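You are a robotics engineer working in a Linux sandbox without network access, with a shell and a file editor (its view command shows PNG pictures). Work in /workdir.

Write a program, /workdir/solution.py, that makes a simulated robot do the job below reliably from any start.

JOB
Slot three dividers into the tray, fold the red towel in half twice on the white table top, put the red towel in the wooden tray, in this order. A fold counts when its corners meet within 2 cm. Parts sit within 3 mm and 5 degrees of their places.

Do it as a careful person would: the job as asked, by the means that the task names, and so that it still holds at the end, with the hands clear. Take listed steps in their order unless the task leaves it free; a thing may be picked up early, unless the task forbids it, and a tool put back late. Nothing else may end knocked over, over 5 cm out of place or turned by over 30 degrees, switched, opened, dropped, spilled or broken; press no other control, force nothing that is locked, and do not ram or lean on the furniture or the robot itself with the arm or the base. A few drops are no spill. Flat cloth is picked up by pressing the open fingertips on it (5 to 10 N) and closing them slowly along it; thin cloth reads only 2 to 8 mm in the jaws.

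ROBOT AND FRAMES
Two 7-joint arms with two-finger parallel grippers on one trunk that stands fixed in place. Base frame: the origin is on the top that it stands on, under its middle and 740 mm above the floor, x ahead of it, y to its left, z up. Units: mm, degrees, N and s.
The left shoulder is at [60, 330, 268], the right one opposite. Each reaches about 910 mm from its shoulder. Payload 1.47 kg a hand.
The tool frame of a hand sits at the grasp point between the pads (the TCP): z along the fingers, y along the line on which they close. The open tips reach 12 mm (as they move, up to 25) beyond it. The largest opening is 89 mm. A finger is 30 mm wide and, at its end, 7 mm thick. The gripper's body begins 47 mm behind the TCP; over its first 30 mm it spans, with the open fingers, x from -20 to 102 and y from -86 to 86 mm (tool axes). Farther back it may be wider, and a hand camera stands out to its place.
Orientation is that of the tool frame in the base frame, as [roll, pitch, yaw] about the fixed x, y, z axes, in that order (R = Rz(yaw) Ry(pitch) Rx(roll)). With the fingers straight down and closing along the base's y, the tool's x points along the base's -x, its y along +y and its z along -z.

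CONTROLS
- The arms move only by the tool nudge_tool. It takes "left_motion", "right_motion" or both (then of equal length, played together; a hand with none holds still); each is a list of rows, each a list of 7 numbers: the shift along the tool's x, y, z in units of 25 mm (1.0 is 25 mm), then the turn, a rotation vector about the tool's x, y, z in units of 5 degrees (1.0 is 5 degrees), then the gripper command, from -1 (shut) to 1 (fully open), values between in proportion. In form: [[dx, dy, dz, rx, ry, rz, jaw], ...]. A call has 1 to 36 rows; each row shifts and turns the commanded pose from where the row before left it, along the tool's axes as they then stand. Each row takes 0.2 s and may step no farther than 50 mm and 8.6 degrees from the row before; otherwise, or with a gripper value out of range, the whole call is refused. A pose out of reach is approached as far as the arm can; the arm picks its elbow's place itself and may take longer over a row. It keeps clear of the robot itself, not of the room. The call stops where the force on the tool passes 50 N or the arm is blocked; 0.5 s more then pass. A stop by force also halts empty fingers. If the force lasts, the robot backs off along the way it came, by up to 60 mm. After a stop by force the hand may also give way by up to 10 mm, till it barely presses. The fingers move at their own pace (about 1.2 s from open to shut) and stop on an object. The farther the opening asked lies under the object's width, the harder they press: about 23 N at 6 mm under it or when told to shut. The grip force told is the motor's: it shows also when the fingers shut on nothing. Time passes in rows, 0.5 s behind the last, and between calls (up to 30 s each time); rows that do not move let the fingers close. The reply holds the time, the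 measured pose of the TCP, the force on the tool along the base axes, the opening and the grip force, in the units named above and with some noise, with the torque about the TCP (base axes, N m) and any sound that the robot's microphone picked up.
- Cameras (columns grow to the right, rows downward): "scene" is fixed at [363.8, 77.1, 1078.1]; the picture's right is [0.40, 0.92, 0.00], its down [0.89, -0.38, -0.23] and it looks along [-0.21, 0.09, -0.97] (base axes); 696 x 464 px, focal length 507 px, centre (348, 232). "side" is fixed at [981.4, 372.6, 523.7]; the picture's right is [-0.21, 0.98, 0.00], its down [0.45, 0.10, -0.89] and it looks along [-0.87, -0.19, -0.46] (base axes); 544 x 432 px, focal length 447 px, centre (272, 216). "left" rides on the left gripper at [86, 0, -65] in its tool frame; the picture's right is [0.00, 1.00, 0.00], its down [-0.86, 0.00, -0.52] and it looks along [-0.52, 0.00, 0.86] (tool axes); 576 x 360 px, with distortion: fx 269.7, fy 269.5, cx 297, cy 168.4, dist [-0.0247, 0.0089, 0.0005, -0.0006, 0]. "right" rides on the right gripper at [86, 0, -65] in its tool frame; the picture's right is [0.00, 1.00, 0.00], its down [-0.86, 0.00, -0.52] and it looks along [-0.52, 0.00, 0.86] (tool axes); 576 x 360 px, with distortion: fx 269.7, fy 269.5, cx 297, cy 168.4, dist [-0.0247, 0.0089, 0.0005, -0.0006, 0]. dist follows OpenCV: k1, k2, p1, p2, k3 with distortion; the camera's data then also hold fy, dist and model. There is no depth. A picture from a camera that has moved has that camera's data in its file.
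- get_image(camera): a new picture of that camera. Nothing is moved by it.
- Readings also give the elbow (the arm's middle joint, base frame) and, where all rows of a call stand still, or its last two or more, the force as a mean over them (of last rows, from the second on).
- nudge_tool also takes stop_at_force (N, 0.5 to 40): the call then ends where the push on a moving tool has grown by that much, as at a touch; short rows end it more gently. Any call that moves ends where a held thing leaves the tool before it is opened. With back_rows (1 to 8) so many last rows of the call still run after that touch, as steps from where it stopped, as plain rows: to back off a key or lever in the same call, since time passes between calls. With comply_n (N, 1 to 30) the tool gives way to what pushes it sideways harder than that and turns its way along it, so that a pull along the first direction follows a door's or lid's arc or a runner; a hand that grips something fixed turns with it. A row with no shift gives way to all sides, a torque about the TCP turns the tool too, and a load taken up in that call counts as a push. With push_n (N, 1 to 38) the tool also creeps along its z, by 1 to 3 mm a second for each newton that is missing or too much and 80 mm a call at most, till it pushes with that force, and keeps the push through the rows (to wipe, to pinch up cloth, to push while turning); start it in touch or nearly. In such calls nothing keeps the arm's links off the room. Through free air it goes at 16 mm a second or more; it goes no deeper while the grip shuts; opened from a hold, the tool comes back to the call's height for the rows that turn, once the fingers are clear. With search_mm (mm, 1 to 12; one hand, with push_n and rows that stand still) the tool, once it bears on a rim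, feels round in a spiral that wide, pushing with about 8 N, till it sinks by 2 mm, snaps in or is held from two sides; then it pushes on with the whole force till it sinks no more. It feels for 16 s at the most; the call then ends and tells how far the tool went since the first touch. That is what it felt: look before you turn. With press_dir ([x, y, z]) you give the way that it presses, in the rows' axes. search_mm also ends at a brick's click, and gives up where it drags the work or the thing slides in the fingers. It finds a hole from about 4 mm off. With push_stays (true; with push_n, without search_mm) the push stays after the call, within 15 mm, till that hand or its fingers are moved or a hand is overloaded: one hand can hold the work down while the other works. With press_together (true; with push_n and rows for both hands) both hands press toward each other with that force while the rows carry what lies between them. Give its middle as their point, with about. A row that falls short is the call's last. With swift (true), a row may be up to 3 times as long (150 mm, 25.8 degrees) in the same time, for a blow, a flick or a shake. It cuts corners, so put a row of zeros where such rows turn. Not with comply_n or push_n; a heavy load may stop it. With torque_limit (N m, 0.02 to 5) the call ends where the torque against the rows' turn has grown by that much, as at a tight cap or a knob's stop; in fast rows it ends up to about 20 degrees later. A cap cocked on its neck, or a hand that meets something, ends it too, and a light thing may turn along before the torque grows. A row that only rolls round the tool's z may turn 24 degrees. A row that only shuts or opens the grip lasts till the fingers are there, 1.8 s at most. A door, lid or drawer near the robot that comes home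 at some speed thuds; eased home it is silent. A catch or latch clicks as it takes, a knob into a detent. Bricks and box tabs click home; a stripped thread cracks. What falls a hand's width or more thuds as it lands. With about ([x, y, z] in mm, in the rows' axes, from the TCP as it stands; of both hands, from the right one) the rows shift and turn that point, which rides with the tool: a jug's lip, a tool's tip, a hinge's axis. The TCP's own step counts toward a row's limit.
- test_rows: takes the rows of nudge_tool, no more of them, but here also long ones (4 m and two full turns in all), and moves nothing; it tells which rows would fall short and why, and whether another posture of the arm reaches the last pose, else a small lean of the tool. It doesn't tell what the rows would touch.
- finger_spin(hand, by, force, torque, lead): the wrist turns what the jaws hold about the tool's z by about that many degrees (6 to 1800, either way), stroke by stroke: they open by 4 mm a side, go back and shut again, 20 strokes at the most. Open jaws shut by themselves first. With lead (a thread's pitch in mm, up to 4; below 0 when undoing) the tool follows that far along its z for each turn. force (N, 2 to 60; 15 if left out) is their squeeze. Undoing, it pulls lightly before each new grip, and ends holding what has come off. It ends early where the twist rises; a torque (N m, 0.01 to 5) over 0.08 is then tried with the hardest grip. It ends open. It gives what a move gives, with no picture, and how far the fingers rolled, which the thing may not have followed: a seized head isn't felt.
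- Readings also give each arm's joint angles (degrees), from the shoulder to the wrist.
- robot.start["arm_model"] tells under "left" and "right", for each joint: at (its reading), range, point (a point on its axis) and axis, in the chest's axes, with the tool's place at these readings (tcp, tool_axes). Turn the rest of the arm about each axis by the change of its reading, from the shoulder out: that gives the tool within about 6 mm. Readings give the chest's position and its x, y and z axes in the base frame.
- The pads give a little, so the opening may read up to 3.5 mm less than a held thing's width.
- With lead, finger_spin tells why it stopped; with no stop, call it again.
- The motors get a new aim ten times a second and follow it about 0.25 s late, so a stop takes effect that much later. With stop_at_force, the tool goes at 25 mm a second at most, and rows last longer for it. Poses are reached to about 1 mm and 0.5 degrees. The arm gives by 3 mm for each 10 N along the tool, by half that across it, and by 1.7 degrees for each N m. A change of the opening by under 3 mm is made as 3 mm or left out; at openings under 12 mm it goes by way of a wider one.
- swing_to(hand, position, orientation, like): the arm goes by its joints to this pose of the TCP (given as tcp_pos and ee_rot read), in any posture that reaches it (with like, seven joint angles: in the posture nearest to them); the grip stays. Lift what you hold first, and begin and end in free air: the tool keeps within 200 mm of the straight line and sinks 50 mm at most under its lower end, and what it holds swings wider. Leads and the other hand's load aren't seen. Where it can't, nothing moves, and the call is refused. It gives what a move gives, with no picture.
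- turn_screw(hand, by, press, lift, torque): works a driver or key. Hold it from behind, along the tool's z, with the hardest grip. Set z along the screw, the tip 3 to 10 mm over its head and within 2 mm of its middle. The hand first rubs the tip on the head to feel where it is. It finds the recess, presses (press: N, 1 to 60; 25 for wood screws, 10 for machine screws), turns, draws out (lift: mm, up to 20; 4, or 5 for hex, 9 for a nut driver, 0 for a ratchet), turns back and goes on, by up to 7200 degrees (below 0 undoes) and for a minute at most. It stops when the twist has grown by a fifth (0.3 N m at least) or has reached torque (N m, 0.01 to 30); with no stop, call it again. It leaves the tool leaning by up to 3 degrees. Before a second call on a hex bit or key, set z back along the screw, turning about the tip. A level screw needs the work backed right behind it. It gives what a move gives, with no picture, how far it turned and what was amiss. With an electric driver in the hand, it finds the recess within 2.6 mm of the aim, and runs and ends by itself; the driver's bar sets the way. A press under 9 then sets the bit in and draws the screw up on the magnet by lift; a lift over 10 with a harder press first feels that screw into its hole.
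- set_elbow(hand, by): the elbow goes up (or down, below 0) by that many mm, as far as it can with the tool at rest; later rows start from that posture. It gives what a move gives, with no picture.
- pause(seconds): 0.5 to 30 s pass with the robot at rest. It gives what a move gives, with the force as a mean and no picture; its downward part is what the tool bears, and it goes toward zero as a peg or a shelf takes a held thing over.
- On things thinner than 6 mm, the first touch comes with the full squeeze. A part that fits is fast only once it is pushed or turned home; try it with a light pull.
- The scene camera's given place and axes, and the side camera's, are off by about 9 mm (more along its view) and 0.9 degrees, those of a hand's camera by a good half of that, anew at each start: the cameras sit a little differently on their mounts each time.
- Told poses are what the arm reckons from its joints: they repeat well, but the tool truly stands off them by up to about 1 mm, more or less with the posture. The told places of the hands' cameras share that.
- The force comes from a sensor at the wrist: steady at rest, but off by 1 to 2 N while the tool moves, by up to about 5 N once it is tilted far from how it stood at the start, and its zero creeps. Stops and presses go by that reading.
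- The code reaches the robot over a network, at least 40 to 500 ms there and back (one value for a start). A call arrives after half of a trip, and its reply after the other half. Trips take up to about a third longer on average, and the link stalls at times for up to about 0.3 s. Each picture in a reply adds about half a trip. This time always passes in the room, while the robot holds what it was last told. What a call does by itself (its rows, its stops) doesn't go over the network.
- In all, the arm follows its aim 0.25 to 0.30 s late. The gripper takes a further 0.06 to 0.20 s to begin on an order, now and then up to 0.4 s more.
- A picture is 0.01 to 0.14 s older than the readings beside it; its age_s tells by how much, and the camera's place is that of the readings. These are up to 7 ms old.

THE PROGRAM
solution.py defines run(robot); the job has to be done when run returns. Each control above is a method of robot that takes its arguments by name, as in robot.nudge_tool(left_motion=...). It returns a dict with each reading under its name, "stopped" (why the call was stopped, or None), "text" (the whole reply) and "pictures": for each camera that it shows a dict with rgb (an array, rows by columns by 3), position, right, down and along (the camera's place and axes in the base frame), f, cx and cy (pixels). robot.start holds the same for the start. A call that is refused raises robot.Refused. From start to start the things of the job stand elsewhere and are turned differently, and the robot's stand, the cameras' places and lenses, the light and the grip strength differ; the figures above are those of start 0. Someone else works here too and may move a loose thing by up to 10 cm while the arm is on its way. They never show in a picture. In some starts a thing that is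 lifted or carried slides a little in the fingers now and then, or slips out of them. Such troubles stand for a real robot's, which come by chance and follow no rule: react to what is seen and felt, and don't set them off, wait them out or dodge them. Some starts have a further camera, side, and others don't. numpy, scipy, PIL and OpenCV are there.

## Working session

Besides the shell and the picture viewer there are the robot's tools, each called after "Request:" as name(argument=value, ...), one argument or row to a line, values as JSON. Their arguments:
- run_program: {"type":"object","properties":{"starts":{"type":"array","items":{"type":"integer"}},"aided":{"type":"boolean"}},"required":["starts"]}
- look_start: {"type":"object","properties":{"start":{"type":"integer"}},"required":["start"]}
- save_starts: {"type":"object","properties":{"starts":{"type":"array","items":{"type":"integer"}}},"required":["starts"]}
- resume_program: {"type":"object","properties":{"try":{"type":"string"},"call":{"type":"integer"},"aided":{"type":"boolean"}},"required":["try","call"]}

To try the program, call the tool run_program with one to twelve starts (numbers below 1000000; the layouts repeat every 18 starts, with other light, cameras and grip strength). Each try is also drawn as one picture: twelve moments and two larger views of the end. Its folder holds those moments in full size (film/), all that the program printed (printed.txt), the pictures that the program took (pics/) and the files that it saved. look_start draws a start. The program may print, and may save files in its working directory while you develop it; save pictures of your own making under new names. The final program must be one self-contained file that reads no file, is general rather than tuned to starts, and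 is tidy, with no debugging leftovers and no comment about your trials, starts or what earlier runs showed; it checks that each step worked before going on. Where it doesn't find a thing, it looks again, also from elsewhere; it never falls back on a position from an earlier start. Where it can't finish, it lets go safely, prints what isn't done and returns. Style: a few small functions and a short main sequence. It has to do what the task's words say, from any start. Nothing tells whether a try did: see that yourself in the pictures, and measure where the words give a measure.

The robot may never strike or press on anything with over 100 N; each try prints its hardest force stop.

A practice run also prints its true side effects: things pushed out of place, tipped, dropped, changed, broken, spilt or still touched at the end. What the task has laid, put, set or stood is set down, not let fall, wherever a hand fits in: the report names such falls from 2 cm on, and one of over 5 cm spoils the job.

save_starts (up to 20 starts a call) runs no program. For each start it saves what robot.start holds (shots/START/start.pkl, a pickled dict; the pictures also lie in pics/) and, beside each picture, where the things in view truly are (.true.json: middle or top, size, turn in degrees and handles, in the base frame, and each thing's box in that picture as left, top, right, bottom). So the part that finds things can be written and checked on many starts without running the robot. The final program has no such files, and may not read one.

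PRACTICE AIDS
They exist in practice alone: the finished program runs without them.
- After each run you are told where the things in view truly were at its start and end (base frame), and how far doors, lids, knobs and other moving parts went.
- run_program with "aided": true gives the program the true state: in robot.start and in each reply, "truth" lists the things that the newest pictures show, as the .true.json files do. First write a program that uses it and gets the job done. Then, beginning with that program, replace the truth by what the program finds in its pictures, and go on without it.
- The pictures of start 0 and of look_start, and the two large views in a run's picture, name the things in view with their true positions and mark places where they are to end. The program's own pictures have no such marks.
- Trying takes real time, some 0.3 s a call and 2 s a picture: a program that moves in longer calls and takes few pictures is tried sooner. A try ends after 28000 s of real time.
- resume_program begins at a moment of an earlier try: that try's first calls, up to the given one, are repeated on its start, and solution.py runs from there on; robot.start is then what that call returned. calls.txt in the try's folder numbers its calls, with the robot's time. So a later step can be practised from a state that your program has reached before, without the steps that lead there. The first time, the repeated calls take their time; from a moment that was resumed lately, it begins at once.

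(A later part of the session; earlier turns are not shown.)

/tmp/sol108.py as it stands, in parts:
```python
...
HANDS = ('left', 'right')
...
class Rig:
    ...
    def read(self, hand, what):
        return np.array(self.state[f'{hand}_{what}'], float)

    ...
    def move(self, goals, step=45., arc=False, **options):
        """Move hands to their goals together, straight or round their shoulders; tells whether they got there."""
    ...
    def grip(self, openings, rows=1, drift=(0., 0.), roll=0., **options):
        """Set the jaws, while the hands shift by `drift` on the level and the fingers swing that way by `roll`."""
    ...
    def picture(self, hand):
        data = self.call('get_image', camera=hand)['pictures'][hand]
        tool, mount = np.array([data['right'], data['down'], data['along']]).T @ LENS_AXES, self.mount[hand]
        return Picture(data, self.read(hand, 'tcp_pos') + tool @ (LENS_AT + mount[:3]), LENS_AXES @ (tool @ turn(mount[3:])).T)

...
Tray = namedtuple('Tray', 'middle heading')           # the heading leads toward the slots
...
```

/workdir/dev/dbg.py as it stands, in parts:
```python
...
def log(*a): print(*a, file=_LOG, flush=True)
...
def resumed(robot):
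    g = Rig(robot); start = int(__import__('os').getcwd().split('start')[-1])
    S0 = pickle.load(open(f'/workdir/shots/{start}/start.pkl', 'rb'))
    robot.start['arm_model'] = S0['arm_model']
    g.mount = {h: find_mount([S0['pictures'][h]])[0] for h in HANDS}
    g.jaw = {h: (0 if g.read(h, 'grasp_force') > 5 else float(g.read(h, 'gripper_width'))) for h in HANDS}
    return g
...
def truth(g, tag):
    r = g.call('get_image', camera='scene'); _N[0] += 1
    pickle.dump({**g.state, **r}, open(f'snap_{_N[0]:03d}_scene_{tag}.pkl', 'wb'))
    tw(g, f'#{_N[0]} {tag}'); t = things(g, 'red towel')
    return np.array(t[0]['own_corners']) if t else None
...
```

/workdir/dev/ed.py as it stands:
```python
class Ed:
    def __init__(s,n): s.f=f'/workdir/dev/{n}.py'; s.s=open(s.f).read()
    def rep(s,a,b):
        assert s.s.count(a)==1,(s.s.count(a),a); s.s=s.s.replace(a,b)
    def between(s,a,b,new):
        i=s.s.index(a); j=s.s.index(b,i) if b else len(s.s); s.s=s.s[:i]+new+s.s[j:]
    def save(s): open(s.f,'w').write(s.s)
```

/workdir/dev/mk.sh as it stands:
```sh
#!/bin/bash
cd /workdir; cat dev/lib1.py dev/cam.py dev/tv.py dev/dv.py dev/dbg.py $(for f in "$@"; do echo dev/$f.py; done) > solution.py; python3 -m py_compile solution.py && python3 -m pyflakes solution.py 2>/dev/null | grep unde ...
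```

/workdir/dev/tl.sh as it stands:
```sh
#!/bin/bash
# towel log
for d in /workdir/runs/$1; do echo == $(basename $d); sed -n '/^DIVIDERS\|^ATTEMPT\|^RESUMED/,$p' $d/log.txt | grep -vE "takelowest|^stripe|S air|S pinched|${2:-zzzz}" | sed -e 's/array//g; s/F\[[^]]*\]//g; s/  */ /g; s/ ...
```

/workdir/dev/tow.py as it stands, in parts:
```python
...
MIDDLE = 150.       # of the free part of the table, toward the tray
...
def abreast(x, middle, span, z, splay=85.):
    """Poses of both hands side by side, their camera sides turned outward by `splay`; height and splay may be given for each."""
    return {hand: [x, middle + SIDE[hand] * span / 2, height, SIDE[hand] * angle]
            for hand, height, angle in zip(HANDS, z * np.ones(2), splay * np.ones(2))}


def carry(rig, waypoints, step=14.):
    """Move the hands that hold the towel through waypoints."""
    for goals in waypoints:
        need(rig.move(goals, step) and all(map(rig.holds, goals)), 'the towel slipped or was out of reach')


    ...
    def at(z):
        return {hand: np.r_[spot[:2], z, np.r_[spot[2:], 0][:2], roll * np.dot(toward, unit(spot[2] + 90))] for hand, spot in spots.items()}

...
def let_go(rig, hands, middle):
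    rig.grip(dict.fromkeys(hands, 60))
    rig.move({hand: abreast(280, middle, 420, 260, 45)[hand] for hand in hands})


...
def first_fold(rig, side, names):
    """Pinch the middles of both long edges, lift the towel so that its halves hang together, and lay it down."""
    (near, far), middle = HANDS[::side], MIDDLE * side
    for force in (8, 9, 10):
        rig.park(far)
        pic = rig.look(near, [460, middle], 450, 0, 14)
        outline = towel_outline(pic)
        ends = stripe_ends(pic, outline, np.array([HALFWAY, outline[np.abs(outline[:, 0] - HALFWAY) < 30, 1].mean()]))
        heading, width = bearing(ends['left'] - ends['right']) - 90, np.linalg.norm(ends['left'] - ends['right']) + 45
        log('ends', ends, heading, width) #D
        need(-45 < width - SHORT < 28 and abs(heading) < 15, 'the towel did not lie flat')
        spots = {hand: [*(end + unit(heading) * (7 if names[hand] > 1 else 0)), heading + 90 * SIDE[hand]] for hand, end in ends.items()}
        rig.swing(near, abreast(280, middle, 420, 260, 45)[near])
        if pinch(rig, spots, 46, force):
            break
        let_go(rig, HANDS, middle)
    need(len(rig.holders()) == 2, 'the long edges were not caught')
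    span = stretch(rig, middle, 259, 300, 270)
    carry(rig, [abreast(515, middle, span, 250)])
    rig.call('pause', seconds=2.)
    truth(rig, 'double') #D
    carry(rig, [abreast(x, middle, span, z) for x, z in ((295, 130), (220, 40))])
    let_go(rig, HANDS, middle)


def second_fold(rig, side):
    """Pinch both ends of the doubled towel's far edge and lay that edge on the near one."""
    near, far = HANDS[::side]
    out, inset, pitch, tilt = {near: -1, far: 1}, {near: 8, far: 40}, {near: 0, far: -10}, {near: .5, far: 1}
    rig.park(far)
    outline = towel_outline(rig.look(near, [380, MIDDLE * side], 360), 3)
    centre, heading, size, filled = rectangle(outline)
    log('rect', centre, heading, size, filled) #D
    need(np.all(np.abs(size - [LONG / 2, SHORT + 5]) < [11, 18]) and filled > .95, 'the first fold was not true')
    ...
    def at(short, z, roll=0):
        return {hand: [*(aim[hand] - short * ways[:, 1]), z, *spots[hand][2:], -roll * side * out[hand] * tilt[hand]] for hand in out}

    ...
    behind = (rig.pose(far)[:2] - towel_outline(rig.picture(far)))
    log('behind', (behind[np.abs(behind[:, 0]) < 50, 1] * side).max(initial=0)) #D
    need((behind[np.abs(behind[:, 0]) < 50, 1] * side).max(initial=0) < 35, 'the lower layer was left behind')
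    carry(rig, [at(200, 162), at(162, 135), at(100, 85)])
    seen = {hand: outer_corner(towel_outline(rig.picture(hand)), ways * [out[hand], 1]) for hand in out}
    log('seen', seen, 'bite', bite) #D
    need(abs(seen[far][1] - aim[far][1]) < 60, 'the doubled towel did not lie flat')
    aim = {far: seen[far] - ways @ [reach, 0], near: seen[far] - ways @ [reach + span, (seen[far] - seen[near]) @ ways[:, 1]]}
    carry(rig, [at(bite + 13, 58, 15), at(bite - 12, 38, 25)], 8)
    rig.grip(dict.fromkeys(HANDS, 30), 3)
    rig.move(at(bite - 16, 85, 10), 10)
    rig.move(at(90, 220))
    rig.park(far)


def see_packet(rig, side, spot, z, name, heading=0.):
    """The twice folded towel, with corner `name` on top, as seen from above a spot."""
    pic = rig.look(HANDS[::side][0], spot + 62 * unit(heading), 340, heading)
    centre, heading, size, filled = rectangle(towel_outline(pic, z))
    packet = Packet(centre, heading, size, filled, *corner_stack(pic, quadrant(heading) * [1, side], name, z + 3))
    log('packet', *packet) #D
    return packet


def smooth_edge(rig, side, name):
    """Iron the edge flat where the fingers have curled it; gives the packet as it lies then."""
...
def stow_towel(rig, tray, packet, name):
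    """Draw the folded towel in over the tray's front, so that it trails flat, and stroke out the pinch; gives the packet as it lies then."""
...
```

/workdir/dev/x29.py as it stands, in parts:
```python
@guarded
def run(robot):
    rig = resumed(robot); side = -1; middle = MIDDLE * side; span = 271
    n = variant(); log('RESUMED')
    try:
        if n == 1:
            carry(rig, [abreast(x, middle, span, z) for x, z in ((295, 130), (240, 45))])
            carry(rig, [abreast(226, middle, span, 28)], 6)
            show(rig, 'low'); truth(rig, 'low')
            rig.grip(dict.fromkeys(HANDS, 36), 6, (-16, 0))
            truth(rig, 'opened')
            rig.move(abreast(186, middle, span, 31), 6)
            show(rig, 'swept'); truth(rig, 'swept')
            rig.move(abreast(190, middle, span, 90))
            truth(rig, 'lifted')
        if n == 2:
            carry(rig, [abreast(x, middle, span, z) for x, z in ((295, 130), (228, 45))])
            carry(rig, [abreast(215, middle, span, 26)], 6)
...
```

```bash
cd /workdir; for r in 127_start27 127_start28 127_start35 127_start20 127_start22 127_start30 127_start32 127_start33 127_start34 129_start33; do echo == $r; grep -B1 -A1 "^seen" runs/$r/log.txt | sed -e 's/array//g; s/  */ /g; s/\([0-9]\.[0-9]\)[0-9]*/\1/g; s/, /,/g' | cut -c1-130; sed -n '/^rect/,/^behind/p' runs/$r/log.txt | grep -E "^rect|closed" | sed -e 's/array//g; s/F\[[^]]*\]//g; s/  */ /g; s/\([0-9]\.[0-9]\)[0-9]*/\1/g; s/, /,/g'; done
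```

```text
== 127_start27
 T #48 secondfold t 630.2 call 341 ([[436,196,8],[401,78,73],[403,88,60],[435,196,1]],0.3,84.0,'spread',142)
seen {'left': ([216.2,216. ]),'right': ([432.5,199.8])} bite 37.8
 T #49 seepacket t 651.8 call 351 ([[435,200,8],[433,204,18],[431,180,25],[435,199,1]],0.2,25.0,'spread',30)
rect [306.5 152.6] 0.6 [212.7 322.1] 0.9
 S closed t 620.4 call 333 | l [ 211 25 27 -180 -1 1] w7.2 | r [374 34 29 1 -10 -1] w6.7 
== 127_start28
 T #40 secondfold t 529.8 call 282 ([[433,195,6],[398,76,75],[401,89,61],[428,198,1]],0.3,87.0,'spread',145)
seen {'left': ([216.8,221.1]),'right': ([431. ,198.3])} bite 37.7
 T #41 seepacket t 552.5 call 292 ([[434,196,2],[431,210,10],[428,177,24],[429,199,1]],0.2,26.0,'spread',35)
rect [300. 154.5] 3.3 [212.9 322.6] 0.9
 S closed t 520.5 call 274 | l [213 21 27 180 0 1] w6.8 | r [374 37 28 1 -10 -1] w7.2 
== 127_start35
 T #53 secondfold t 704.5 call 334 ([[398,87,61],[417,205,1],[420,209,2],[395,80,77]],0.3,87.0,'spread',151)
seen {'left': ([210.,218.]),'right': ([417.8,208.2])} bite 37.9
 T #54 seepacket t 728.0 call 344 ([[418,192,23],[418,203,1],[420,207,3],[423,213,12]],0.2,25.0,'spread',25)
rect [304.3 155.6] 3.2 [207.1 321.7] 0.9
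 S closed t 694.4 call 326 | l [220 24 27 180 0 1] w6.9 | r [374 38 28 1 -10 -1] w7.6 
== 127_start20
 T #50 secondfold t 628.9 call 348 ([[392,-88,58],[418,-203,8],[433,-197,7],[399,-79,75]],0.3,87.0,'spread',142)
seen {'right': ([ 225.7,-229.2]),'left': ([ 431. ,-205.8])} bite 37.7
 T #51 seepacket t 657.0 call 358 ([[422,-181,22],[420,-212,8],[435,-206,6],[435,-209,19]],0.2,31.0,'spread',34)
rect [ 307.9 -156.2] -2.9 [209.4 322.4] 0.9
 S closed t 619.6 call 340 | l [378 -40 28 -1 -10 1] w5.5 | r [ 221 -24 28 -180 0 -1] w11.5 
== 127_start22
 T #44 secondfold t 501.4 call 277 ([[432,-202,2],[413,-82,75],[404,-90,56],[424,-204,1]],0.3,87.0,'spread',143)
seen {'right': ([ 241.5,-211.2]),'left': ([ 430.,-203.])} bite 37.6
 T #45 seepacket t 523.6 call 287 ([[435,-212,3],[434,-205,18],[431,-192,16],[427,-213,1]],0.2,30.0,'spread',26)
rect [ 303.8 -153. ] -1.3 [217.4 323.5] 0.9
 S closed t 493.3 call 269 | l [372 -28 28 -1 -10 0] w6.5 | r [208 -24 27 180 0 -1] w7.3 
== 127_start30
 T #48 secondfold t 577.3 call 304 ([[390,-88,58],[419,-205,2],[442,-193,3],[396,-79,75]],0.3,89.0,'spread',147)
seen {'right': ([ 223. ,-230.4]),'left': ([ 439.,-202.])} bite 37.8
 T #49 seepacket t 604.9 call 314 ([[427,-168,28],[419,-212,1],[442,-199,2],[440,-216,10]],0.2,30.0,'spread',52)
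rect [ 308.6 -157.3] -2.4 [208.5 322.2] 0.9
 S closed t 568.5 call 296 | l [379 -40 28 -1 -10 1] w6.5 | r [ 221 -27 28 -180 0 -1] w12.4 
== 127_start32
 T #50 secondfold t 626.1 call 318 ([[433,-198,1],[396,-87,75],[396,-73,55],[409,-191,5]],0.3,88.0,'spread',141)
seen {'right': ([ 234.4,-219.1]),'left': ([ 431. ,-204.1])} bite 37.9
 T #51 seepacket t 652.2 call 328 ([[434,-207,1],[423,-202,18],[423,-183,25],[409,-197,3]],0.2,27.0,'spread',35)
rect [ 303.5 -155.2] -2.8 [217.2 320.3] 0.9
 S closed t 616.6 call 310 | l [377 -38 28 -1 -10 1] w11.2 | r [ 212 -25 27 -180 0 -1] w11.2 
== 127_start33
 T #41 secondfold t 452.1 call 251 ([[428,-208,3],[407,-79,72],[406,-89,62],[422,-207,1]],0.2,86.0,'spread',147)
seen {'right': ([ 238.1,-214. ]),'left': ([ 427.9,-209.2])} bite 37.7
 T #42 seepacket t 480.6 call 261 ([[431,-222,3],[430,-218,15],[424,-186,21],[426,-220,1]],0.2,23.0,'spread',40)
rect [ 304.1 -155.2] -2.7 [216.1 321.7] 0.9
 S closed t 443.6 call 243 | l [378 -36 28 -1 -10 1] w4.0 | r [ 213 -24 27 -180 -1 -1] w12.7 
== 127_start34
 T #38 secondfold t 535.9 call 253 ([[441,-196,1],[414,-79,71],[403,-87,57],[424,-206,1]],0.3,86.0,'spread',145)
seen {'right': ([ 227. ,-218.5]),'left': ([ 440. ,-204.9])} bite 37.4
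SHORT 543.2 left hand out of reach,approached as far as the arm can: row 4 (row 4: the arm is stretched; short by 3.0 mm and 1.0 d
rect [ 303.3 -155.1] -2.4 [218.4 323.3] 0.9
 S closed t 525.4 call 245 | l [379 -37 29 -1 -10 1] w7.9 | r [ 210 -24 27 -180 0 -1] w12.0 
== 129_start33
 T #7 secondfold t 459.7 call 31 ([[431,-198,3],[411,-81,68],[408,-89,58],[426,-199,1]],0.2,81.0,'spread',136)
seen {'right': ([ 242.1,-211. ]),'left': ([ 430. ,-200.1])} bite 37.9
 T #8 seepacket t 481.5 call 41 ([[431,-204,3],[433,-201,17],[428,-176,23],[426,-204,1]],0.2,29.0,'spread',35)
rect [ 307.9 -154. ] -3.8e-05 [215.6 319.9] 0.9
 S closed t 450.4 call 23 | l [375 -33 28 -1 -10 1] w5.6 | r [210 -29 26 180 -1 -1] w6.5 
```

```bash
cd /workdir; python - <<'E'
exec(open('/workdir/dev/ed.py').read())
e=Ed('tow')
e.rep("""    carry(rig, [abreast(x, middle, span, z) for x, z in ((295, 130), (220, 40))])
    let_go(rig, HANDS, middle)
""","""    carry(rig, [abreast(x, middle, span, z) for x, z in ((295, 130), (226, 45))])
    carry(rig, [abreast(213, middle, span, 28)], 6)
    rig.grip(dict.fromkeys(HANDS, 60), 6)
    rig.move(abreast(213, middle, span, 90))
    let_go(rig, HANDS, middle)
""")
e.save()
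s=e.s
i=s.index('def second_fold'); j=s.index('def see_packet')
f=s[i:j].replace("""    carry(rig, [at(bite + 13, 58, 15), at(bite - 12, 38, 25)], 8)
    rig.grip(dict.fromkeys(HANDS, 30), 3)
    rig.move(at(bite - 16, 85, 10), 10)
""","""    carry(rig, [at(bite + 13, 58, 15)], 8); truth(rig, 'a')
    carry(rig, [at(bite - 6, 48, 22)], 8); truth(rig, 'b')
    carry(rig, [at(bite - 17, 42, 25)], 8); truth(rig, 'c'); rig.picture(far)
    rig.grip(dict.fromkeys(HANDS, 30), 3); truth(rig, 'd')
    rig.move(at(bite - 21, 85, 10), 10); truth(rig, 'e')
""")
open('/workdir/dev/x29.py','w').write(f+'''
@guarded
def run(robot):
    rig = resumed(robot); side = -1; middle = MIDDLE * side; span = 271
    log('RESUMED')
    try:
        carry(rig, [abreast(x, middle, span, z) for x, z in ((295, 130), (226, 45))])
        carry(rig, [abreast(213, middle, span, 28)], 6)
        rig.grip(dict.fromkeys(HANDS, 60), 6)
        rig.move(abreast(213, middle, span, 90))
        let_go(rig, HANDS, middle)
        second_fold(rig, side)
        packet = smooth_edge(rig, side, 2)
        packet = stow_towel(rig, Tray(np.array([177.5, -549.]), 0.), packet, 2)
    except Setback as e:
        log('SETBACK', e); truth(rig, 'setback')
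''')
E
grep "^rim" runs/127_start33/log.txt | tail -1; dev/mk.sh div tow x29
```

```text
rim [177.55, -548.92, 0.32] 0.5457142857142857
```

Request:
resume_program(
  try="127_start33",
  call=225,
  aided=true,
)

```text
start 33: the program ran to its end; ended at 574 s after 98 calls; force stops 0; side effects: none; picture: runs/132_start33/film.png
truly, at the start (base frame, mm): tray divider middle [133.0, 173.0, 30.0], turned 22.0 degrees; tray divider middle [148.0, 136.0, 30.0], turned 22.0 degrees; tray divider middle [163.0, 99.0, 30.0], turned 22.0 degrees; red towel middle [183.0, -121.0, 21.0], its own corners [[96.0, -210.0, 1.0], [177.0, -236.0, 2.0], [313.0, -33.0, 1.0], [109.0, 19.0, 1.0]], 31% lying open; white table top top [300.0, -200.0, 0.0], turned -90.0 degrees; wooden tray top [126.0, -550.0, 6.0], turned -90.0 degrees; wooden tray middle [178.0, -550.0, 20.0], turned -90.0 degrees; slotted block middle [148.0, 136.0, 11.0], turned 22.0 degrees
truly, at the end (base frame, mm): tray divider middle [256.0, -548.0, 30.0], turned -90.0 degrees; tray divider middle [290.0, -549.0, 30.0], turned -90.0 degrees; tray divider middle [327.0, -548.0, 30.0], turned -90.0 degrees; red towel middle [133.0, -550.0, 11.0], its own corners [[224.0, -637.0, 7.0], [229.0, -645.0, 15.0], [217.0, -643.0, 16.0], [228.0, -626.0, 7.0]], 26% lying open; white table top top [300.0, -200.0, 0.0], turned -90.0 degrees; wooden tray top [125.0, -549.0, 6.0], turned -90.0 degrees; wooden tray middle [178.0, -549.0, 20.0], turned -90.0 degrees
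```

```bash
cd /workdir; dev/tl.sh '132_start33' zzzz 200;  python dev/st.py '132*' 2
```

```text
== 132_start33
RESUMED
 T #1 secondfold c 12 ([[410,-318,2],[414,5,2],[410,9,1],[407,-315,1]],0.49,16.0,'spread',327)
rect [ 304.9 -154. ] 0.0 [215.7 320. ] 0.98
 S closed c 20 | l [373 -34 28 -1 -10 1] w5.3 | r [ 206 -29 26 -180 0 -2] w6.8 
 T #2 secondfold c 23 ([[414,-284,3],[406,0,80],[407,-9,76],[410,-282,1]],0.44,94.0,'spread',294)
behind 0.0
 T #3 secondfold c 27 ([[416,-214,3],[406,-79,70],[407,-89,66],[413,-212,1]],0.29,84.0,'spread',151)
 T #4 secondfold c 28 ([[416,-214,3],[406,-79,70],[407,-88,66],[413,-212,1]],0.29,84.0,'spread',151)
seen {'right': ([ 212. ,-219.2]),'left': ([ 416.9,-215. ])} bite 37.70
 T #5 a c 30 ([[416,-214,3],[409,-149,47],[411,-157,40],[413,-212,1]],0.26,58.0,'spread',78)
 T #6 b c 32 ([[417,-221,3],[410,-167,39],[411,-175,31],[414,-219,1]],0.25,49.0,'spread',65)
SHORT 470.5 left hand out of reach,approached as far as the arm can: row 2 (row 2: the arm is stretched; short by 4.0 mm and 1.0 degrees)
 T #7 c c 34 ([[417,-221,3],[410,-174,35],[411,-181,27],[414,-219,1]],0.24,45.0,'spread',57)
 T #8 secondfold c 35 ([[417,-222,3],[410,-174,35],[411,-181,27],[414,-219,1]],0.24,45.0,'spread',58)
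 T #9 d c 37 ([[417,-221,3],[415,-175,37],[414,-171,22],[414,-219,1]],0.24,37.0,'spread',57)
 T #10 e c 39 ([[417,-221,3],[420,-231,12],[416,-204,23],[414,-219,1]],0.26,26.0,'spread',29)
 T #11 seepacket c 45 ([[417,-221,3],[420,-231,12],[416,-204,23],[414,-219,1]],0.26,26.0,'spread',29)
packet [ 315.9 -152.3] 0.59 [205.6 156.5] 0.98 [ 418.4 -230. ] [ 1.1 12. ] 0.92
 T #12 ironed c 53 ([[417,-221,3],[420,-231,11],[416,-204,23],[414,-219,1]],0.27,23.0,'spread',29)
 T #13 ironed c 61 ([[418,-220,3],[421,-231,9],[418,-219,14],[414,-218,1]],0.26,23.0,'spread',16)
 T #14 ironed c 68 ([[418,-218,3],[422,-229,9],[420,-218,13],[415,-216,1]],0.26,23.0,'spread',16)
 T #15 seepacket c 71 ([[418,-218,3],[422,-229,9],[420,-218,13],[415,-216,1]],0.26,23.0,'spread',16)
packet [ 315.9 -150.6] 2.92 [205.2 158.2] 0.98 [ 420.8 -226.8] [ 1.1 10.5] 0.53
 S closed c 77 | l [320 479 400 0 10 0] w29.4 | r [ 325 -149 28 -87 0 0] w14.3 
 T #16 takepacket c 79 ([[409,-231,3],[410,-243,9],[397,-237,11],[405,-229,1]],0.18,59.0,'spread',16)
 T #17 hanging c 83 ([[420,-232,93],[443,-239,93],[462,-211,99],[420,-219,82]],0.08,221.0,'spread',47)
 S down c 91 | l [320 479 400 0 10 0] w29.4 | r [ 154 -549 41 -90 0 0] w6.8 
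 T #18 stowtowel c 92 ([[223,-638,7],[228,-646,17],[232,-621,27],[228,-626,7]],0.16,55.0,'spread',27)
 T #19 seepacket c 98 ([[224,-637,7],[229,-645,15],[217,-643,16],[228,-626,7]],0.26,33.0,'spread',22)
packet [ 130.7 -553.8] -6.41 [213.7 158.8] 0.96 [ 229.4 -645.7] [11.8 3.8] 1.34
== 33 B top 2
  table  486.0 (  2 -15 23) (  6  12 12) (  3   2  3) z4 1 sp 29/27 top 26.0 |  0.59 [205.6 156.5] 0.98 [ 418.4 -230. ] [ 1.1 12. ] 0.92
  table  528.7 (  5   2 13) (  7  13  9) (  3   2  3) z4 1 sp 17/15 top 23.0 |  2.92 [205.2 158.2] 0.98 [ 420.8 -226.8] [ 1.1 10.5] 0.53
  TRAY   574.1 (-11  17 16) (  1  19 15) ( -4  11  7) z4 7 sp 22/20 top 33.0 |  -6.41 [213.7 158.8] 0.96 [ 229.4 -645.7] [11.8 3.8] 1.34
```

```bash
cd /workdir; for r in runs/12[0-6]_start8; do echo $r $(grep -h VARIANT $r/log.txt) $(grep -o "d = \[\[.*" $r/solution.py | head -1); grep -hE "takepacket|hanging|stowtowel" $r/log.txt | sed -e 's/  */ /g; s/, /,/g' | cut -c1-120 | tail -3;  python dev/st.py $(basename $r) 0 | tail -1; done; grep -h names runs/111_start8/log.txt; python dev/st.py 111_start8 | head -5; for s in 27 28 35 22 33 30; do grep -hE "takepacket|hanging|stowtowel" runs/127_start$s/log.txt | sed -e 's/  */ /g; s/, /,/g' | cut -c1-120 | tail -3; echo; done
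```

```text
runs/120_start8
 T #4 hanging t 593.3 call 26 ([[443,206,92],[427,98,1],[423,210,78],[439,208,83]],0.09,229.0,'spread',142)
 T #5 stowtowel t 607.9 call 33 ([[343,632,18],[453,531,17],[347,631,7],[345,634,11]],0.19,84.0,'spread',149)
 T #6 stowtowel t 611.5 call 36 ([[362,623,17],[456,530,27],[351,633,7],[354,634,11]],0.19,64.0,'spread',148)
  TRAY   622.4 (-93  94 19) (-101 104 12) (-104 103  7) z4 23 sp 147/146 top 63.0 |  2.54 [233. 169.9] 0.81 [362.9 633.7] [2.7 7.6] 1.01
runs/121_start8
 T #3 hanging t 618.2 call 35 ([[446,199,85],[410,107,1],[394,109,1],[391,136,1]],0.11,230.0,'spread',133)
 T #4 stowtowel t 634.5 call 44 ([[313,621,24],[432,548,53],[506,535,-22],[424,597,32]],0.28,73.0,'spread',216)
  TRAY   643.9 (-119  73 25) ( -8  49 31) ( 74 -13 -22) z4 54 sp 216/211 top 72.0 |  -8.71 [280. 180.] 0.80 [446.9 602.7] [19.1 13.4] 1.97
runs/122_start8
 T #1 takepacket t 559.4 call 8 ([[423,198,18],[423,206,1],[424,210,3],[425,209,12]],0.24,52.0,'spread',19)
 T #2 hanging t 563.5 call 11 ([[386,210,47],[356,149,1],[355,178,15],[374,198,33]],0.08,248.0,'spread',82)
 T #3 stowtowel t 576.9 call 18 ([[399,622,23],[402,579,48],[402,600,35],[402,625,19]],0.23,49.0,'spread',54)
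  TRAY   586.7 ( -4  44 20) (  0  47 12) (  0  22 32) z4 45 sp 57/47 top 45.0 |  -2.63 [212.8 166.3] 0.95 [404.4 626.4] [6. 3.] 0.38
runs/123_start8
 T #1 takepacket t 560.0 call 8 ([[423,200,17],[419,209,1],[420,212,3],[422,212,11]],0.17,62.0,'spread',18)
 T #2 hanging t 565.0 call 12 ([[436,206,83],[405,208,73],[413,214,74],[433,213,78]],0.07,223.0,'spread',32)
 T #3 stowtowel t 579.9 call 21 ([[355,624,22],[350,631,7],[351,635,9],[353,635,16]],0.14,58.0,'spread',17)
  TRAY   590.6 (  4  -7 22) (  2   4 16) (  0   4  9) z4 7 sp 17/12 top 40.0 |  1.34 [185.1 165.9] 0.97 [350.6 634.5] [ 0.4 10.5] 0.32
runs/124_start8 VARIANT 0 d = [[4, 0], [-4, 6], [0, -8], [7, 8], [-8, -4], [2, 14]][n % 6]
 T #5 takepacket t 613.8 call 36 ([[411,204,17],[407,212,1],[408,215,3],[409,215,11]],0.17,57.0,'spread',18)
 T #6 hanging t 619.0 call 40 ([[417,210,80],[392,205,65],[396,218,75],[409,219,75]],0.07,221.0,'spread',29)
 T #7 stowtowel t 634.2 call 49 ([[374,625,21],[368,629,7],[366,637,8],[370,635,16]],0.15,57.0,'spread',19)
  TRAY   644.7 (  5  -4 22) (  2   7 16) ( -2   9  9) z4 7 sp 20/15 top 55.0 |  -1.65 [159.7 167.8] 0.96 [359.4 634.7] [ 0.4 10.5] 0.32
runs/125_start8 VARIANT 1 d = [[4, 0], [-4, 6], [0, -8], [7, 8], [-8, -4], [2, 14]][n % 6]
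 T #1 takepacket t 559.8 call 8 ([[420,199,16],[417,207,1],[418,210,3],[420,210,10]],0.18,58.0,'spread',17)
 T #2 hanging t 564.7 call 12 ([[442,199,80],[412,206,72],[420,211,73],[435,206,73]],0.08,222.0,'spread',31)
 T #3 stowtowel t 581.1 call 21 ([[373,618,23],[367,626,7],[368,630,9],[371,629,16]],0.15,54.0,'spread',19)
  TRAY   591.6 (  6  -7 23) (  4   4 16) (  1   5  9) z4 7 sp 19/13 top 32.0 |  0.84 [207.4 163.9] 0.98 [360.8 628.2] [ 1.5 10.5] 0.38
runs/126_start8 VARIANT 2 d = [[4, 0], [-4, 6], [0, -8], [7, 8], [-8, -4], [2, 14]][n % 6]
 T #1 takepacket t 559.9 call 8 ([[425,197,18],[422,206,1],[423,209,3],[424,209,10]],0.18,67.0,'spread',19)
 T #2 hanging t 564.8 call 12 ([[449,202,84],[420,203,70],[428,212,76],[442,211,82]],0.08,223.0,'spread',32)
 T #3 stowtowel t 579.6 call 21 ([[375,632,22],[371,637,7],[369,643,8],[370,643,15]],0.16,66.0,'spread',18)
  TRAY   589.6 (  3  -5 22) (  0   6 16) ( -1   5  8) z4 7 sp 18/11 top 46.0 |  -1.64 [193.7 164.4] 0.96 [361.4 637.7] [ 0.4 10.5] 0.37
names {'right': 0, 'left': 1} 194
== 8 A top 0
  SETBACK a divider was missed 75.4 44
  table  478.2 ( -1 -31 20) (  0  -1 17) (  0   4  3) z4 1 sp 39/35 top 24.0 |  -2.96 [209.7 157.4] 0.98 [411.2 207.3] [-1.5 7.5] 0.87
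  table  515.8 (  3  -9 17) (  2   4 11) (  1   4  3) z4 1 sp 19/13 top 17.0 |  -2.93 [209.4 161.1] 0.98 [413.8 209.7] [-1.1 10.5] 0.40
  table  530.7 (  2  -8 17) (  3   3 11) (  1   3  3) z4 1 sp 18/11 top 17.0 |  -3.17 [209.2 160.9] 0.98 [413.7 209.3] [-2.7 9.1] 0.45
 T #57 takepacket t 728.9 call 401 ([[449,193,6],[451,200,10],[451,188,9],[448,193,1]],0.18,57.0,'spread',12)
 T #58 hanging t 734.0 call 405 ([[445,204,73],[454,206,74],[457,201,77],[423,187,62]],0.07,220.0,'spread',39)
 T #59 stowtowel t 748.4 call 414 ([[368,629,11],[372,633,15],[378,625,14],[378,610,7]],0.15,54.0,'spread',25)

 T #49 takepacket t 629.5 call 342 ([[431,204,3],[430,218,5],[429,205,10],[426,206,1]],0.17,60.0,'spread',14)
 T #50 hanging t 634.5 call 346 ([[463,212,97],[474,221,102],[473,207,101],[441,212,97]],0.08,223.0,'spread',34)
 T #51 stowtowel t 649.1 call 355 ([[379,636,10],[379,647,13],[387,632,15],[376,633,7]],0.17,55.0,'spread',17)

 T #62 takepacket t 821.0 call 394 ([[434,207,10],[427,211,1],[429,216,3],[433,222,9]],0.18,64.0,'spread',15)
 T #63 hanging t 827.3 call 398 ([[446,207,75],[405,208,75],[423,218,75],[442,218,73]],0.07,225.0,'spread',41)
 T #64 stowtowel t 844.8 call 407 ([[383,623,15],[377,623,7],[377,631,9],[381,635,15]],0.15,60.0,'spread',14)

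 T #51 takepacket t 582.9 call 326 ([[435,-236,3],[437,-235,9],[431,-220,16],[426,-236,1]],0.16,60.0,'spread',22)
 T #52 hanging t 587.6 call 330 ([[435,-228,71],[448,-227,74],[453,-220,90],[433,-223,75]],0.07,221.0,'spread',27)
 T #53 stowtowel t 603.2 call 339 ([[233,-630,9],[234,-628,14],[224,-620,20],[228,-625,7]],0.14,54.0,'spread',17)

 T #50 takepacket t 569.6 call 314 ([[438,-219,3],[438,-218,11],[427,-203,17],[432,-217,1]],0.17,63.0,'spread',23)
 T #51 hanging t 574.7 call 318 ([[450,-219,95],[469,-214,95],[487,-200,119],[447,-211,90]],0.07,225.0,'spread',50)
 T #52 stowtowel t 590.9 call 327 ([[209,-635,7],[213,-634,14],[195,-626,24],[211,-627,7]],0.13,62.0,'spread',23)

 T #57 takepacket t 680.6 call 364 ([[439,-219,12],[429,-228,1],[452,-214,1],[455,-233,9]],0.2,66.0,'spread',27)
 T #58 hanging t 685.6 call 368 ([[470,-217,90],[425,-231,86],[437,-227,70],[469,-233,70]],0.08,230.0,'spread',47)
 T #59 stowtowel t 701.2 call 377 ([[224,-602,30],[213,-623,7],[228,-626,9],[228,-643,17]],0.15,62.0,'spread',43)
```

```bash
cd /workdir; grep -lE "FOLDED False|STOWED False|did not stay|did not meet" runs/*/log.txt | head -20; echo; for s in 18 20 22 23 25 27 28 30 32 33 34 35; do echo "== $s: $(grep -E '^DIVIDERS|^names|^SETBACK|^length|^flap|^FOLDED|^STOWED' runs/127_start$s/log.txt | sed -n '/DIVIDERS/,$p' | sed -E 's/Corner\(point=[^)]*\),? inward=[^,]*, name=([0-9]), flaw=([0-9].[0-9])[0-9]*, gap=[^)]*\)/n\1 f\2/; s/(\.[0-9])[0-9]+/\1/g; s/SETBACK/!!/; s/length /L/; s/names \{[^}]*\}/names/' | cut -c1-70 | tr '\n' ';')"; done
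```

```text
runs/107_start10/log.txt
runs/108_start0/log.txt
runs/108_start1/log.txt
runs/108_start16/log.txt
runs/108_start9/log.txt
runs/111_start11/log.txt
runs/111_start13/log.txt
runs/111_start2/log.txt
runs/111_start3/log.txt

== 18: DIVIDERS 204.8 105;L415.2;L521.5;flap left n1 f0.7 363.2;L519.1;flap left n0 f0.6 491.3;flap right n3 f0.5 570.2;
== 20: DIVIDERS 132.5 78;L486.4;flap right Corner(point=None, inward=0, name=0, flaw=inf, gap=0) 213.4;L526.4;flap right n3 f1.5 291.0;L531.6;flap right n3 f0.6 364.6;flap left n0 f0.5 438.9;names 289;FOLDED True 714.0 395;
== 22: DIVIDERS 186.9 115;L476.6;L533.0;flap right n3 f0.6 308.4;names 218;FOLDED True 561.7 313;STOWED True 613.7 345;
== 23: DIVIDERS 136.2 78;L466.3;L527.4;flap right n3 f0.6 291.0;flap left n0 f0.6 365.3;!! the towel slipped or was out of reach 391.0 212;!! the towel slipped or was out of reach 435.7 236;
== 25: DIVIDERS 133.2 77;L481.6;L526.3;flap right n3 f0.7 257.2;!! the hand did not reach the towel 309.1 180;L511.0;flap right n0 f1.9 395.4;L539.1;flap right n3 f0.8 450.9;flap left n0 f0.5 522.4;!! the towel slipped or was out of reach 549.7 326;
== 27: DIVIDERS 232.8 140;L400.9;L524.0;flap left n1 f0.7 346.4;flap right n2 f0.5 422.6;names 283;FOLDED True 707.0 388;STOWED True 759.0 420;
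== 28: DIVIDERS 135.5 78;L416.3;L524.8;flap left n1 f0.9 259.8;flap right n2 f0.5 333.0;names 224;FOLDED True 607.2 329;STOWED True 660.1 361;
== 30: DIVIDERS 147.4 81;L479.9;L534.4;flap right n3 f0.6 292.6;flap left n0 f0.6 366.6;names 246;FOLDED True 659.8 351;STOWED True 711.7 383;
== 32: DIVIDERS 313.2 157;L474.7;L532.1;flap right n3 f0.6 444.8;names 261;FOLDED True 710.9 365;
== 33: DIVIDERS 128.7 78;L480.6;L534.1;flap right n3 f0.6 265.0;names 193;FOLDED True 519.6 287;STOWED True 601.7 333;
== 34: DIVIDERS 201.9 100;L433.4;L528.9;flap right n3 f0.7 328.1;names 194;FOLDED True 626.5 300;!! the folded towel was not caught 755.7 361;
== 35: DIVIDERS 333.5 164;L420.7;L521.1;flap left n1 f0.6 495.0;names 276;FOLDED True 795.0 381;STOWED True 857.3 413;
```

```bash
cd /workdir; for r in 111_start11 111_start13 111_start2 111_start3 108_start0 108_start1 108_start16 108_start9; do echo "== $r: $(grep -E '^DIVIDERS|^names|^SETBACK|^length|^flap|^FOLDED|^STOWED|^tip' runs/$r/log.txt | sed -n '/FOLDED/,$p' | sed -E 's/Corner\(point=[^)]*\),? inward=[^,]*, name=([0-9]), flaw=([0-9].[0-9])[0-9]*, gap=[^)]*\)/n\1 f\2/; s/(\.[0-9])[0-9]+/\1/g; s/SETBACK/!!/; s/length /L/; s/names \{[^}]*\}/names/' | cut -c1-70 | tr '\n' ';')"; done; echo; sed -n '/^flap left/,$p' runs/127_start23/log.txt | sed -e 's/array//g; s/F\[[^]]*\]//g; s/  */ /g; s/\([0-9]\.[0-9]\)[0-9]*/\1/g; s/, /,/g' | cut -c1-170 | head -24;  echo; sed -n '/^flap right/,$p' runs/127_start25/log.txt | grep -v takelowest | sed -e 's/array//g; s/F\[[^]]*\]//g; s/  */ /g; s/\([0-9]\.[0-9]\)[0-9]*/\1/g; s/, /,/g' | cut -c1-170 | head -60
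```

```text
== 111_start11: FOLDED True 612.6 291;STOWED True 673.1 319;!! it did not stay folded in the tray 673.1 319;
== 111_start13: FOLDED True 656.5 345;STOWED True 711.8 373;!! it did not stay folded in the tray 711.8 373;
== 111_start2: FOLDED True 666.2 356;STOWED True 719.3 384;!! it did not stay folded in the tray 719.3 384;
== 111_start3: FOLDED True 656.0 349;STOWED False 710.5 377;!! it did not stay folded in the tray 710.5 377;
== 108_start0: FOLDED False 594.3 305;!! its corners did not meet 594.3 305;
== 108_start1: FOLDED False 743.1 396;!! its corners did not meet 743.1 396;
== 108_start16: FOLDED False 786.1 376;!! its corners did not meet 786.1 376;
== 108_start9: FOLDED True 634.2 292;STOWED False 693.4 319;!! it did not stay folded in the tray 693.4 319;

flap left Corner(point=([396. ,-66.4]),inward=-169.5,name=0,flaw=0.6,gap=2.8) 365.3
top 0.8
 T #39 takecorner t 366.8 call 205 ([[395,-68,1],[137,54,34],[352,-260,5],[186,-318,37]],0.5,70.0,'spread',381)
corner Corner(point=([395.2,-66.2]),inward=-169.7,name=0,flaw=0.5,gap=2.7)
 S closed t 387.4 call 210 | l [362 -82 26 115 -1 0] w2.3 | r [ 196 -337 75 -85 0 0] w2.3 
 S pinched t 388.8 call 211 | l [361 -81 43 114 1 0] w1.6 | r [ 196 -337 75 -85 0 0] w2.3 
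STOP 391.0 stopped in row 8 (left hand): the held thing left the tool; the commanded pose is now the measured one
SETBACK the towel slipped or was out of reach 391.0 212
 T #40 setback t 391.0 call 213 ([[419,-57,1],[139,44,31],[368,-264,5],[286,-267,148]],0.4,182.0,'spread',384)
ATTEMPT 1.1 391.0 213
 T #41 findtip t 410.4 call 224 ([[419,-57,1],[138,42,31],[368,-265,6],[298,-314,17]],0.5,47.0,'spread',390)
tip [ 364.7 -264.7] 159.9
 S closed t 425.2 call 231 | l [320 480 400 0 10 0] w59.6 | r [ 336 -252 27 -20 0 0] w12.4 
 S pinched t 426.5 call 232 | l [320 480 400 0 10 0] w59.6 | r [ 335 -253 45 -20 0 0] w12.4 
STOP 431.2 stopped in row 7 (right hand): the held thing left the tool; the commanded pose is now the measured one
SETBACK the towel slipped or was out of reach 435.7 236
 T #42 setback t 435.7 call 237 ([[443,-193,1],[199,-17,31],[423,-294,10],[398,-257,1]],0.3,46.0,'spread',356)
ATTEMPT 1.2 435.7 237
Traceback (most recent call last):
 File "solution.py",line 691,in run
 try: f(robot)
 ~^^^^^^^
 File "solution.py",line 1417,in run
 fold_and_stow(rig,tray)

flap right Corner(point=([ 396.8,-194.1]),inward=177.0,name=3,flaw=0.7,gap=2.8) 257.2
top 0.6
 T #33 takecorner t 258.4 call 157 ([[196,115,76],[233,-155,18],[139,-388,1],[396,-195,1]],0.4,84.0,'spread',511)
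corner Corner(point=([ 396.7,-194.2]),inward=175.2,name=3,flaw=0.7,gap=2.8)
 S closed t 273.9 call 162 | l [194 105 75 85 0 0] w1.6 | r [ 362 -182 26 -140 0 0] w2.7 
 S pinched t 275.1 call 163 | l [194 105 75 85 0 0] w1.6 | r [ 360 -182 45 -140 0 0] w2.7 
 S taut 324.5 t 283.8 call 168 | l [350 12 400 85 0 0] w1.6 | r [ 350 -312 400 -85 0 0] w2.7 
REFUSED left [ 333.6 -165. 155.4 0. 15. 0. ]
 T #34 takecorner t 307.5 call 179 ([[221,25,1],[184,-124,8],[399,-229,1],[184,-269,41]],0.4,79.0,'spread',310)
corner Corner(point=([ 399.5,-229.2]),inward=166.8,name=2,flaw=0.6,gap=2.8)
SHORT 309.1 left hand out of reach,approached as far as the arm can: row 1 (row 1: the arm would meet the other arm; short by 13.0 mm and 5.0 degrees)
SETBACK the hand did not reach the towel 309.1 180
 T #35 setback t 309.1 call 181 ([[221,25,1],[184,-124,8],[399,-229,1],[184,-269,41]],0.4,79.0,'spread',310)
ATTEMPT 1.1 309.1 181
 T #36 findtip t 326.8 call 192 ([[221,25,1],[184,-124,8],[399,-229,1],[229,-307,2]],0.4,46.0,'spread',332)
tip [ 395.9 -227. ] 165.6
 S closed t 343.0 call 199 | l [320 480 400 0 10 0] w59.7 | r [ 365 -218 26 -14 0 0] w2.7 
 S pinched t 344.2 call 200 | l [320 480 400 0 10 0] w59.7 | r [ 364 -219 44 -14 0 0] w2.7 
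lowest (([ 359.1,-114.3,179. ]),[55.9,45.1,31.7])
 S air t 366.6 call 216 | l [ 362 -109 219 55 -90 0] w2.0 | r [310 -71 690 46 20 0] w2.7 
length 511.0
 S taut 511.0 t 379.6 call 227 | l [349 116 400 85 0 0] w2.0 | r [ 351 -396 401 -85 0 0] w2.7 
 T #41 takeedge t 395.4 call 235 ([[196,121,66],[385,-112,1],[183,-416,7],[320,-249,1]],0.4,84.0,'spread',540)
flap right Corner(point=([ 323.2,-258.3]),inward=162.0,name=0,flaw=1.9,gap=11.5) 395.4
lowest (([306.2,-70. ,150.9]),[39.2,31.4,27.0])
 S air t 422.2 call 254 | l [311 -70 689 -58 20 0] w2.0 | r [308 -74 192 -55 -90 0] w2.3 
length 539.1
 S taut 539.1 t 435.1 call 265 | l [350 129 399 85 0 0] w2.0 | r [ 350 -409 400 -85 0 0] w2.3 
 T #46 takeedge t 450.9 call 273 ([[196,131,67],[388,-72,1],[151,-408,17],[390,-211,1]],0.5,78.0,'spread',543)
flap right Corner(point=([ 389. ,-212.2]),inward=171.2,name=3,flaw=0.8,gap=1.7) 450.9
top 3.0
 T #47 takecorner t 458.0 call 278 ([[166,139,1],[388,-72,1],[151,-408,18],[390,-211,1]],0.6,22.0,'spread',547)
corner Corner(point=([411.8,-71.4]),inward=-176.0,name=1,flaw=0.7,gap=15.5)
 S closed t 477.4 call 283 | l [366 -86 26 114 0 0] w2.7 | r [ 280 -350 260 -45 0 0] w59.7 
 S pinched t 478.6 call 284 | l [365 -83 44 114 0 0] w2.7 | r [ 281 -350 260 -45 0 0] w59.7 
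 T #48 takecorner t 483.7 call 288 ([[165,141,1],[269,5,83],[267,-357,7],[391,-210,1]],0.4,118.0,'spread',508)
corner Corner(point=([ 389.9,-211. ]),inward=170.8,name=3,flaw=0.6,gap=1.6)
 S closed t 497.5 call 293 | l [260 -1 130 85 0 0] w2.7 | r [ 356 -195 26 -144 -1 0] w2.3 
 S pinched t 498.7 call 294 | l [260 -1 130 85 0 0] w2.7 | r [ 355 -196 45 -144 1 0] w2.3 
 S taut 420 t 506.6 call 300 | l [350 69 400 85 0 0] w2.7 | r [ 350 -350 401 -85 1 0] w2.3 
 T #49 takeedge t 522.4 call 308 ([[403,-92,1],[174,31,9],[357,-249,7],[187,-320,34]],0.5,68.0,'spread',352)
flap left Corner(point=([403.7,-93.8]),inward=-174.5,name=0,flaw=0.5,gap=2.8) 522.4
top 0.5
 T #50 takecorner t 523.5 call 310 ([[403,-92,1],[174,31,10],[357,-249,7],[187,-320,34]],0.5,68.0,'spread',352)
corner Corner(point=([403.2,-91.5]),inward=-172.0,name=0,flaw=0.5,gap=2.6)
 S closed t 537.6 call 315 | l [ 369 -107 26 113 0 0] w2.0 | r [ 196 -344 75 -85 0 0] w2.3 
 S pinched t 538.8 call 316 | l [ 369 -104 43 114 0 0] w2.0 | r [ 196 -344 75 -85 0 0] w2.3 
SETBACK the towel slipped or was out of reach 549.7 326
 T #51 setback t 549.7 call 327 ([[393,12,323],[330,-31,47],[371,-440,127],[359,-286,359]],0.1,392.0,'spread',493)
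ATTEMPT 1.2 549.7 327
Traceback (most recent call last):
 File "solution.py",line 691,in run
 try: f(robot)
 ~^^^^^^^
 File "solution.py",line 1417,in run
 fold_and_stow(rig,tray)
 ~~~~~~~~~~~~~^^^^^^^^^^^
 File "solution.py",line 1384,in fold_and_stow
 packet,top = fold_towel(rig,side)
 ~~~~~~~~~~^^^^^^^^^^^
```

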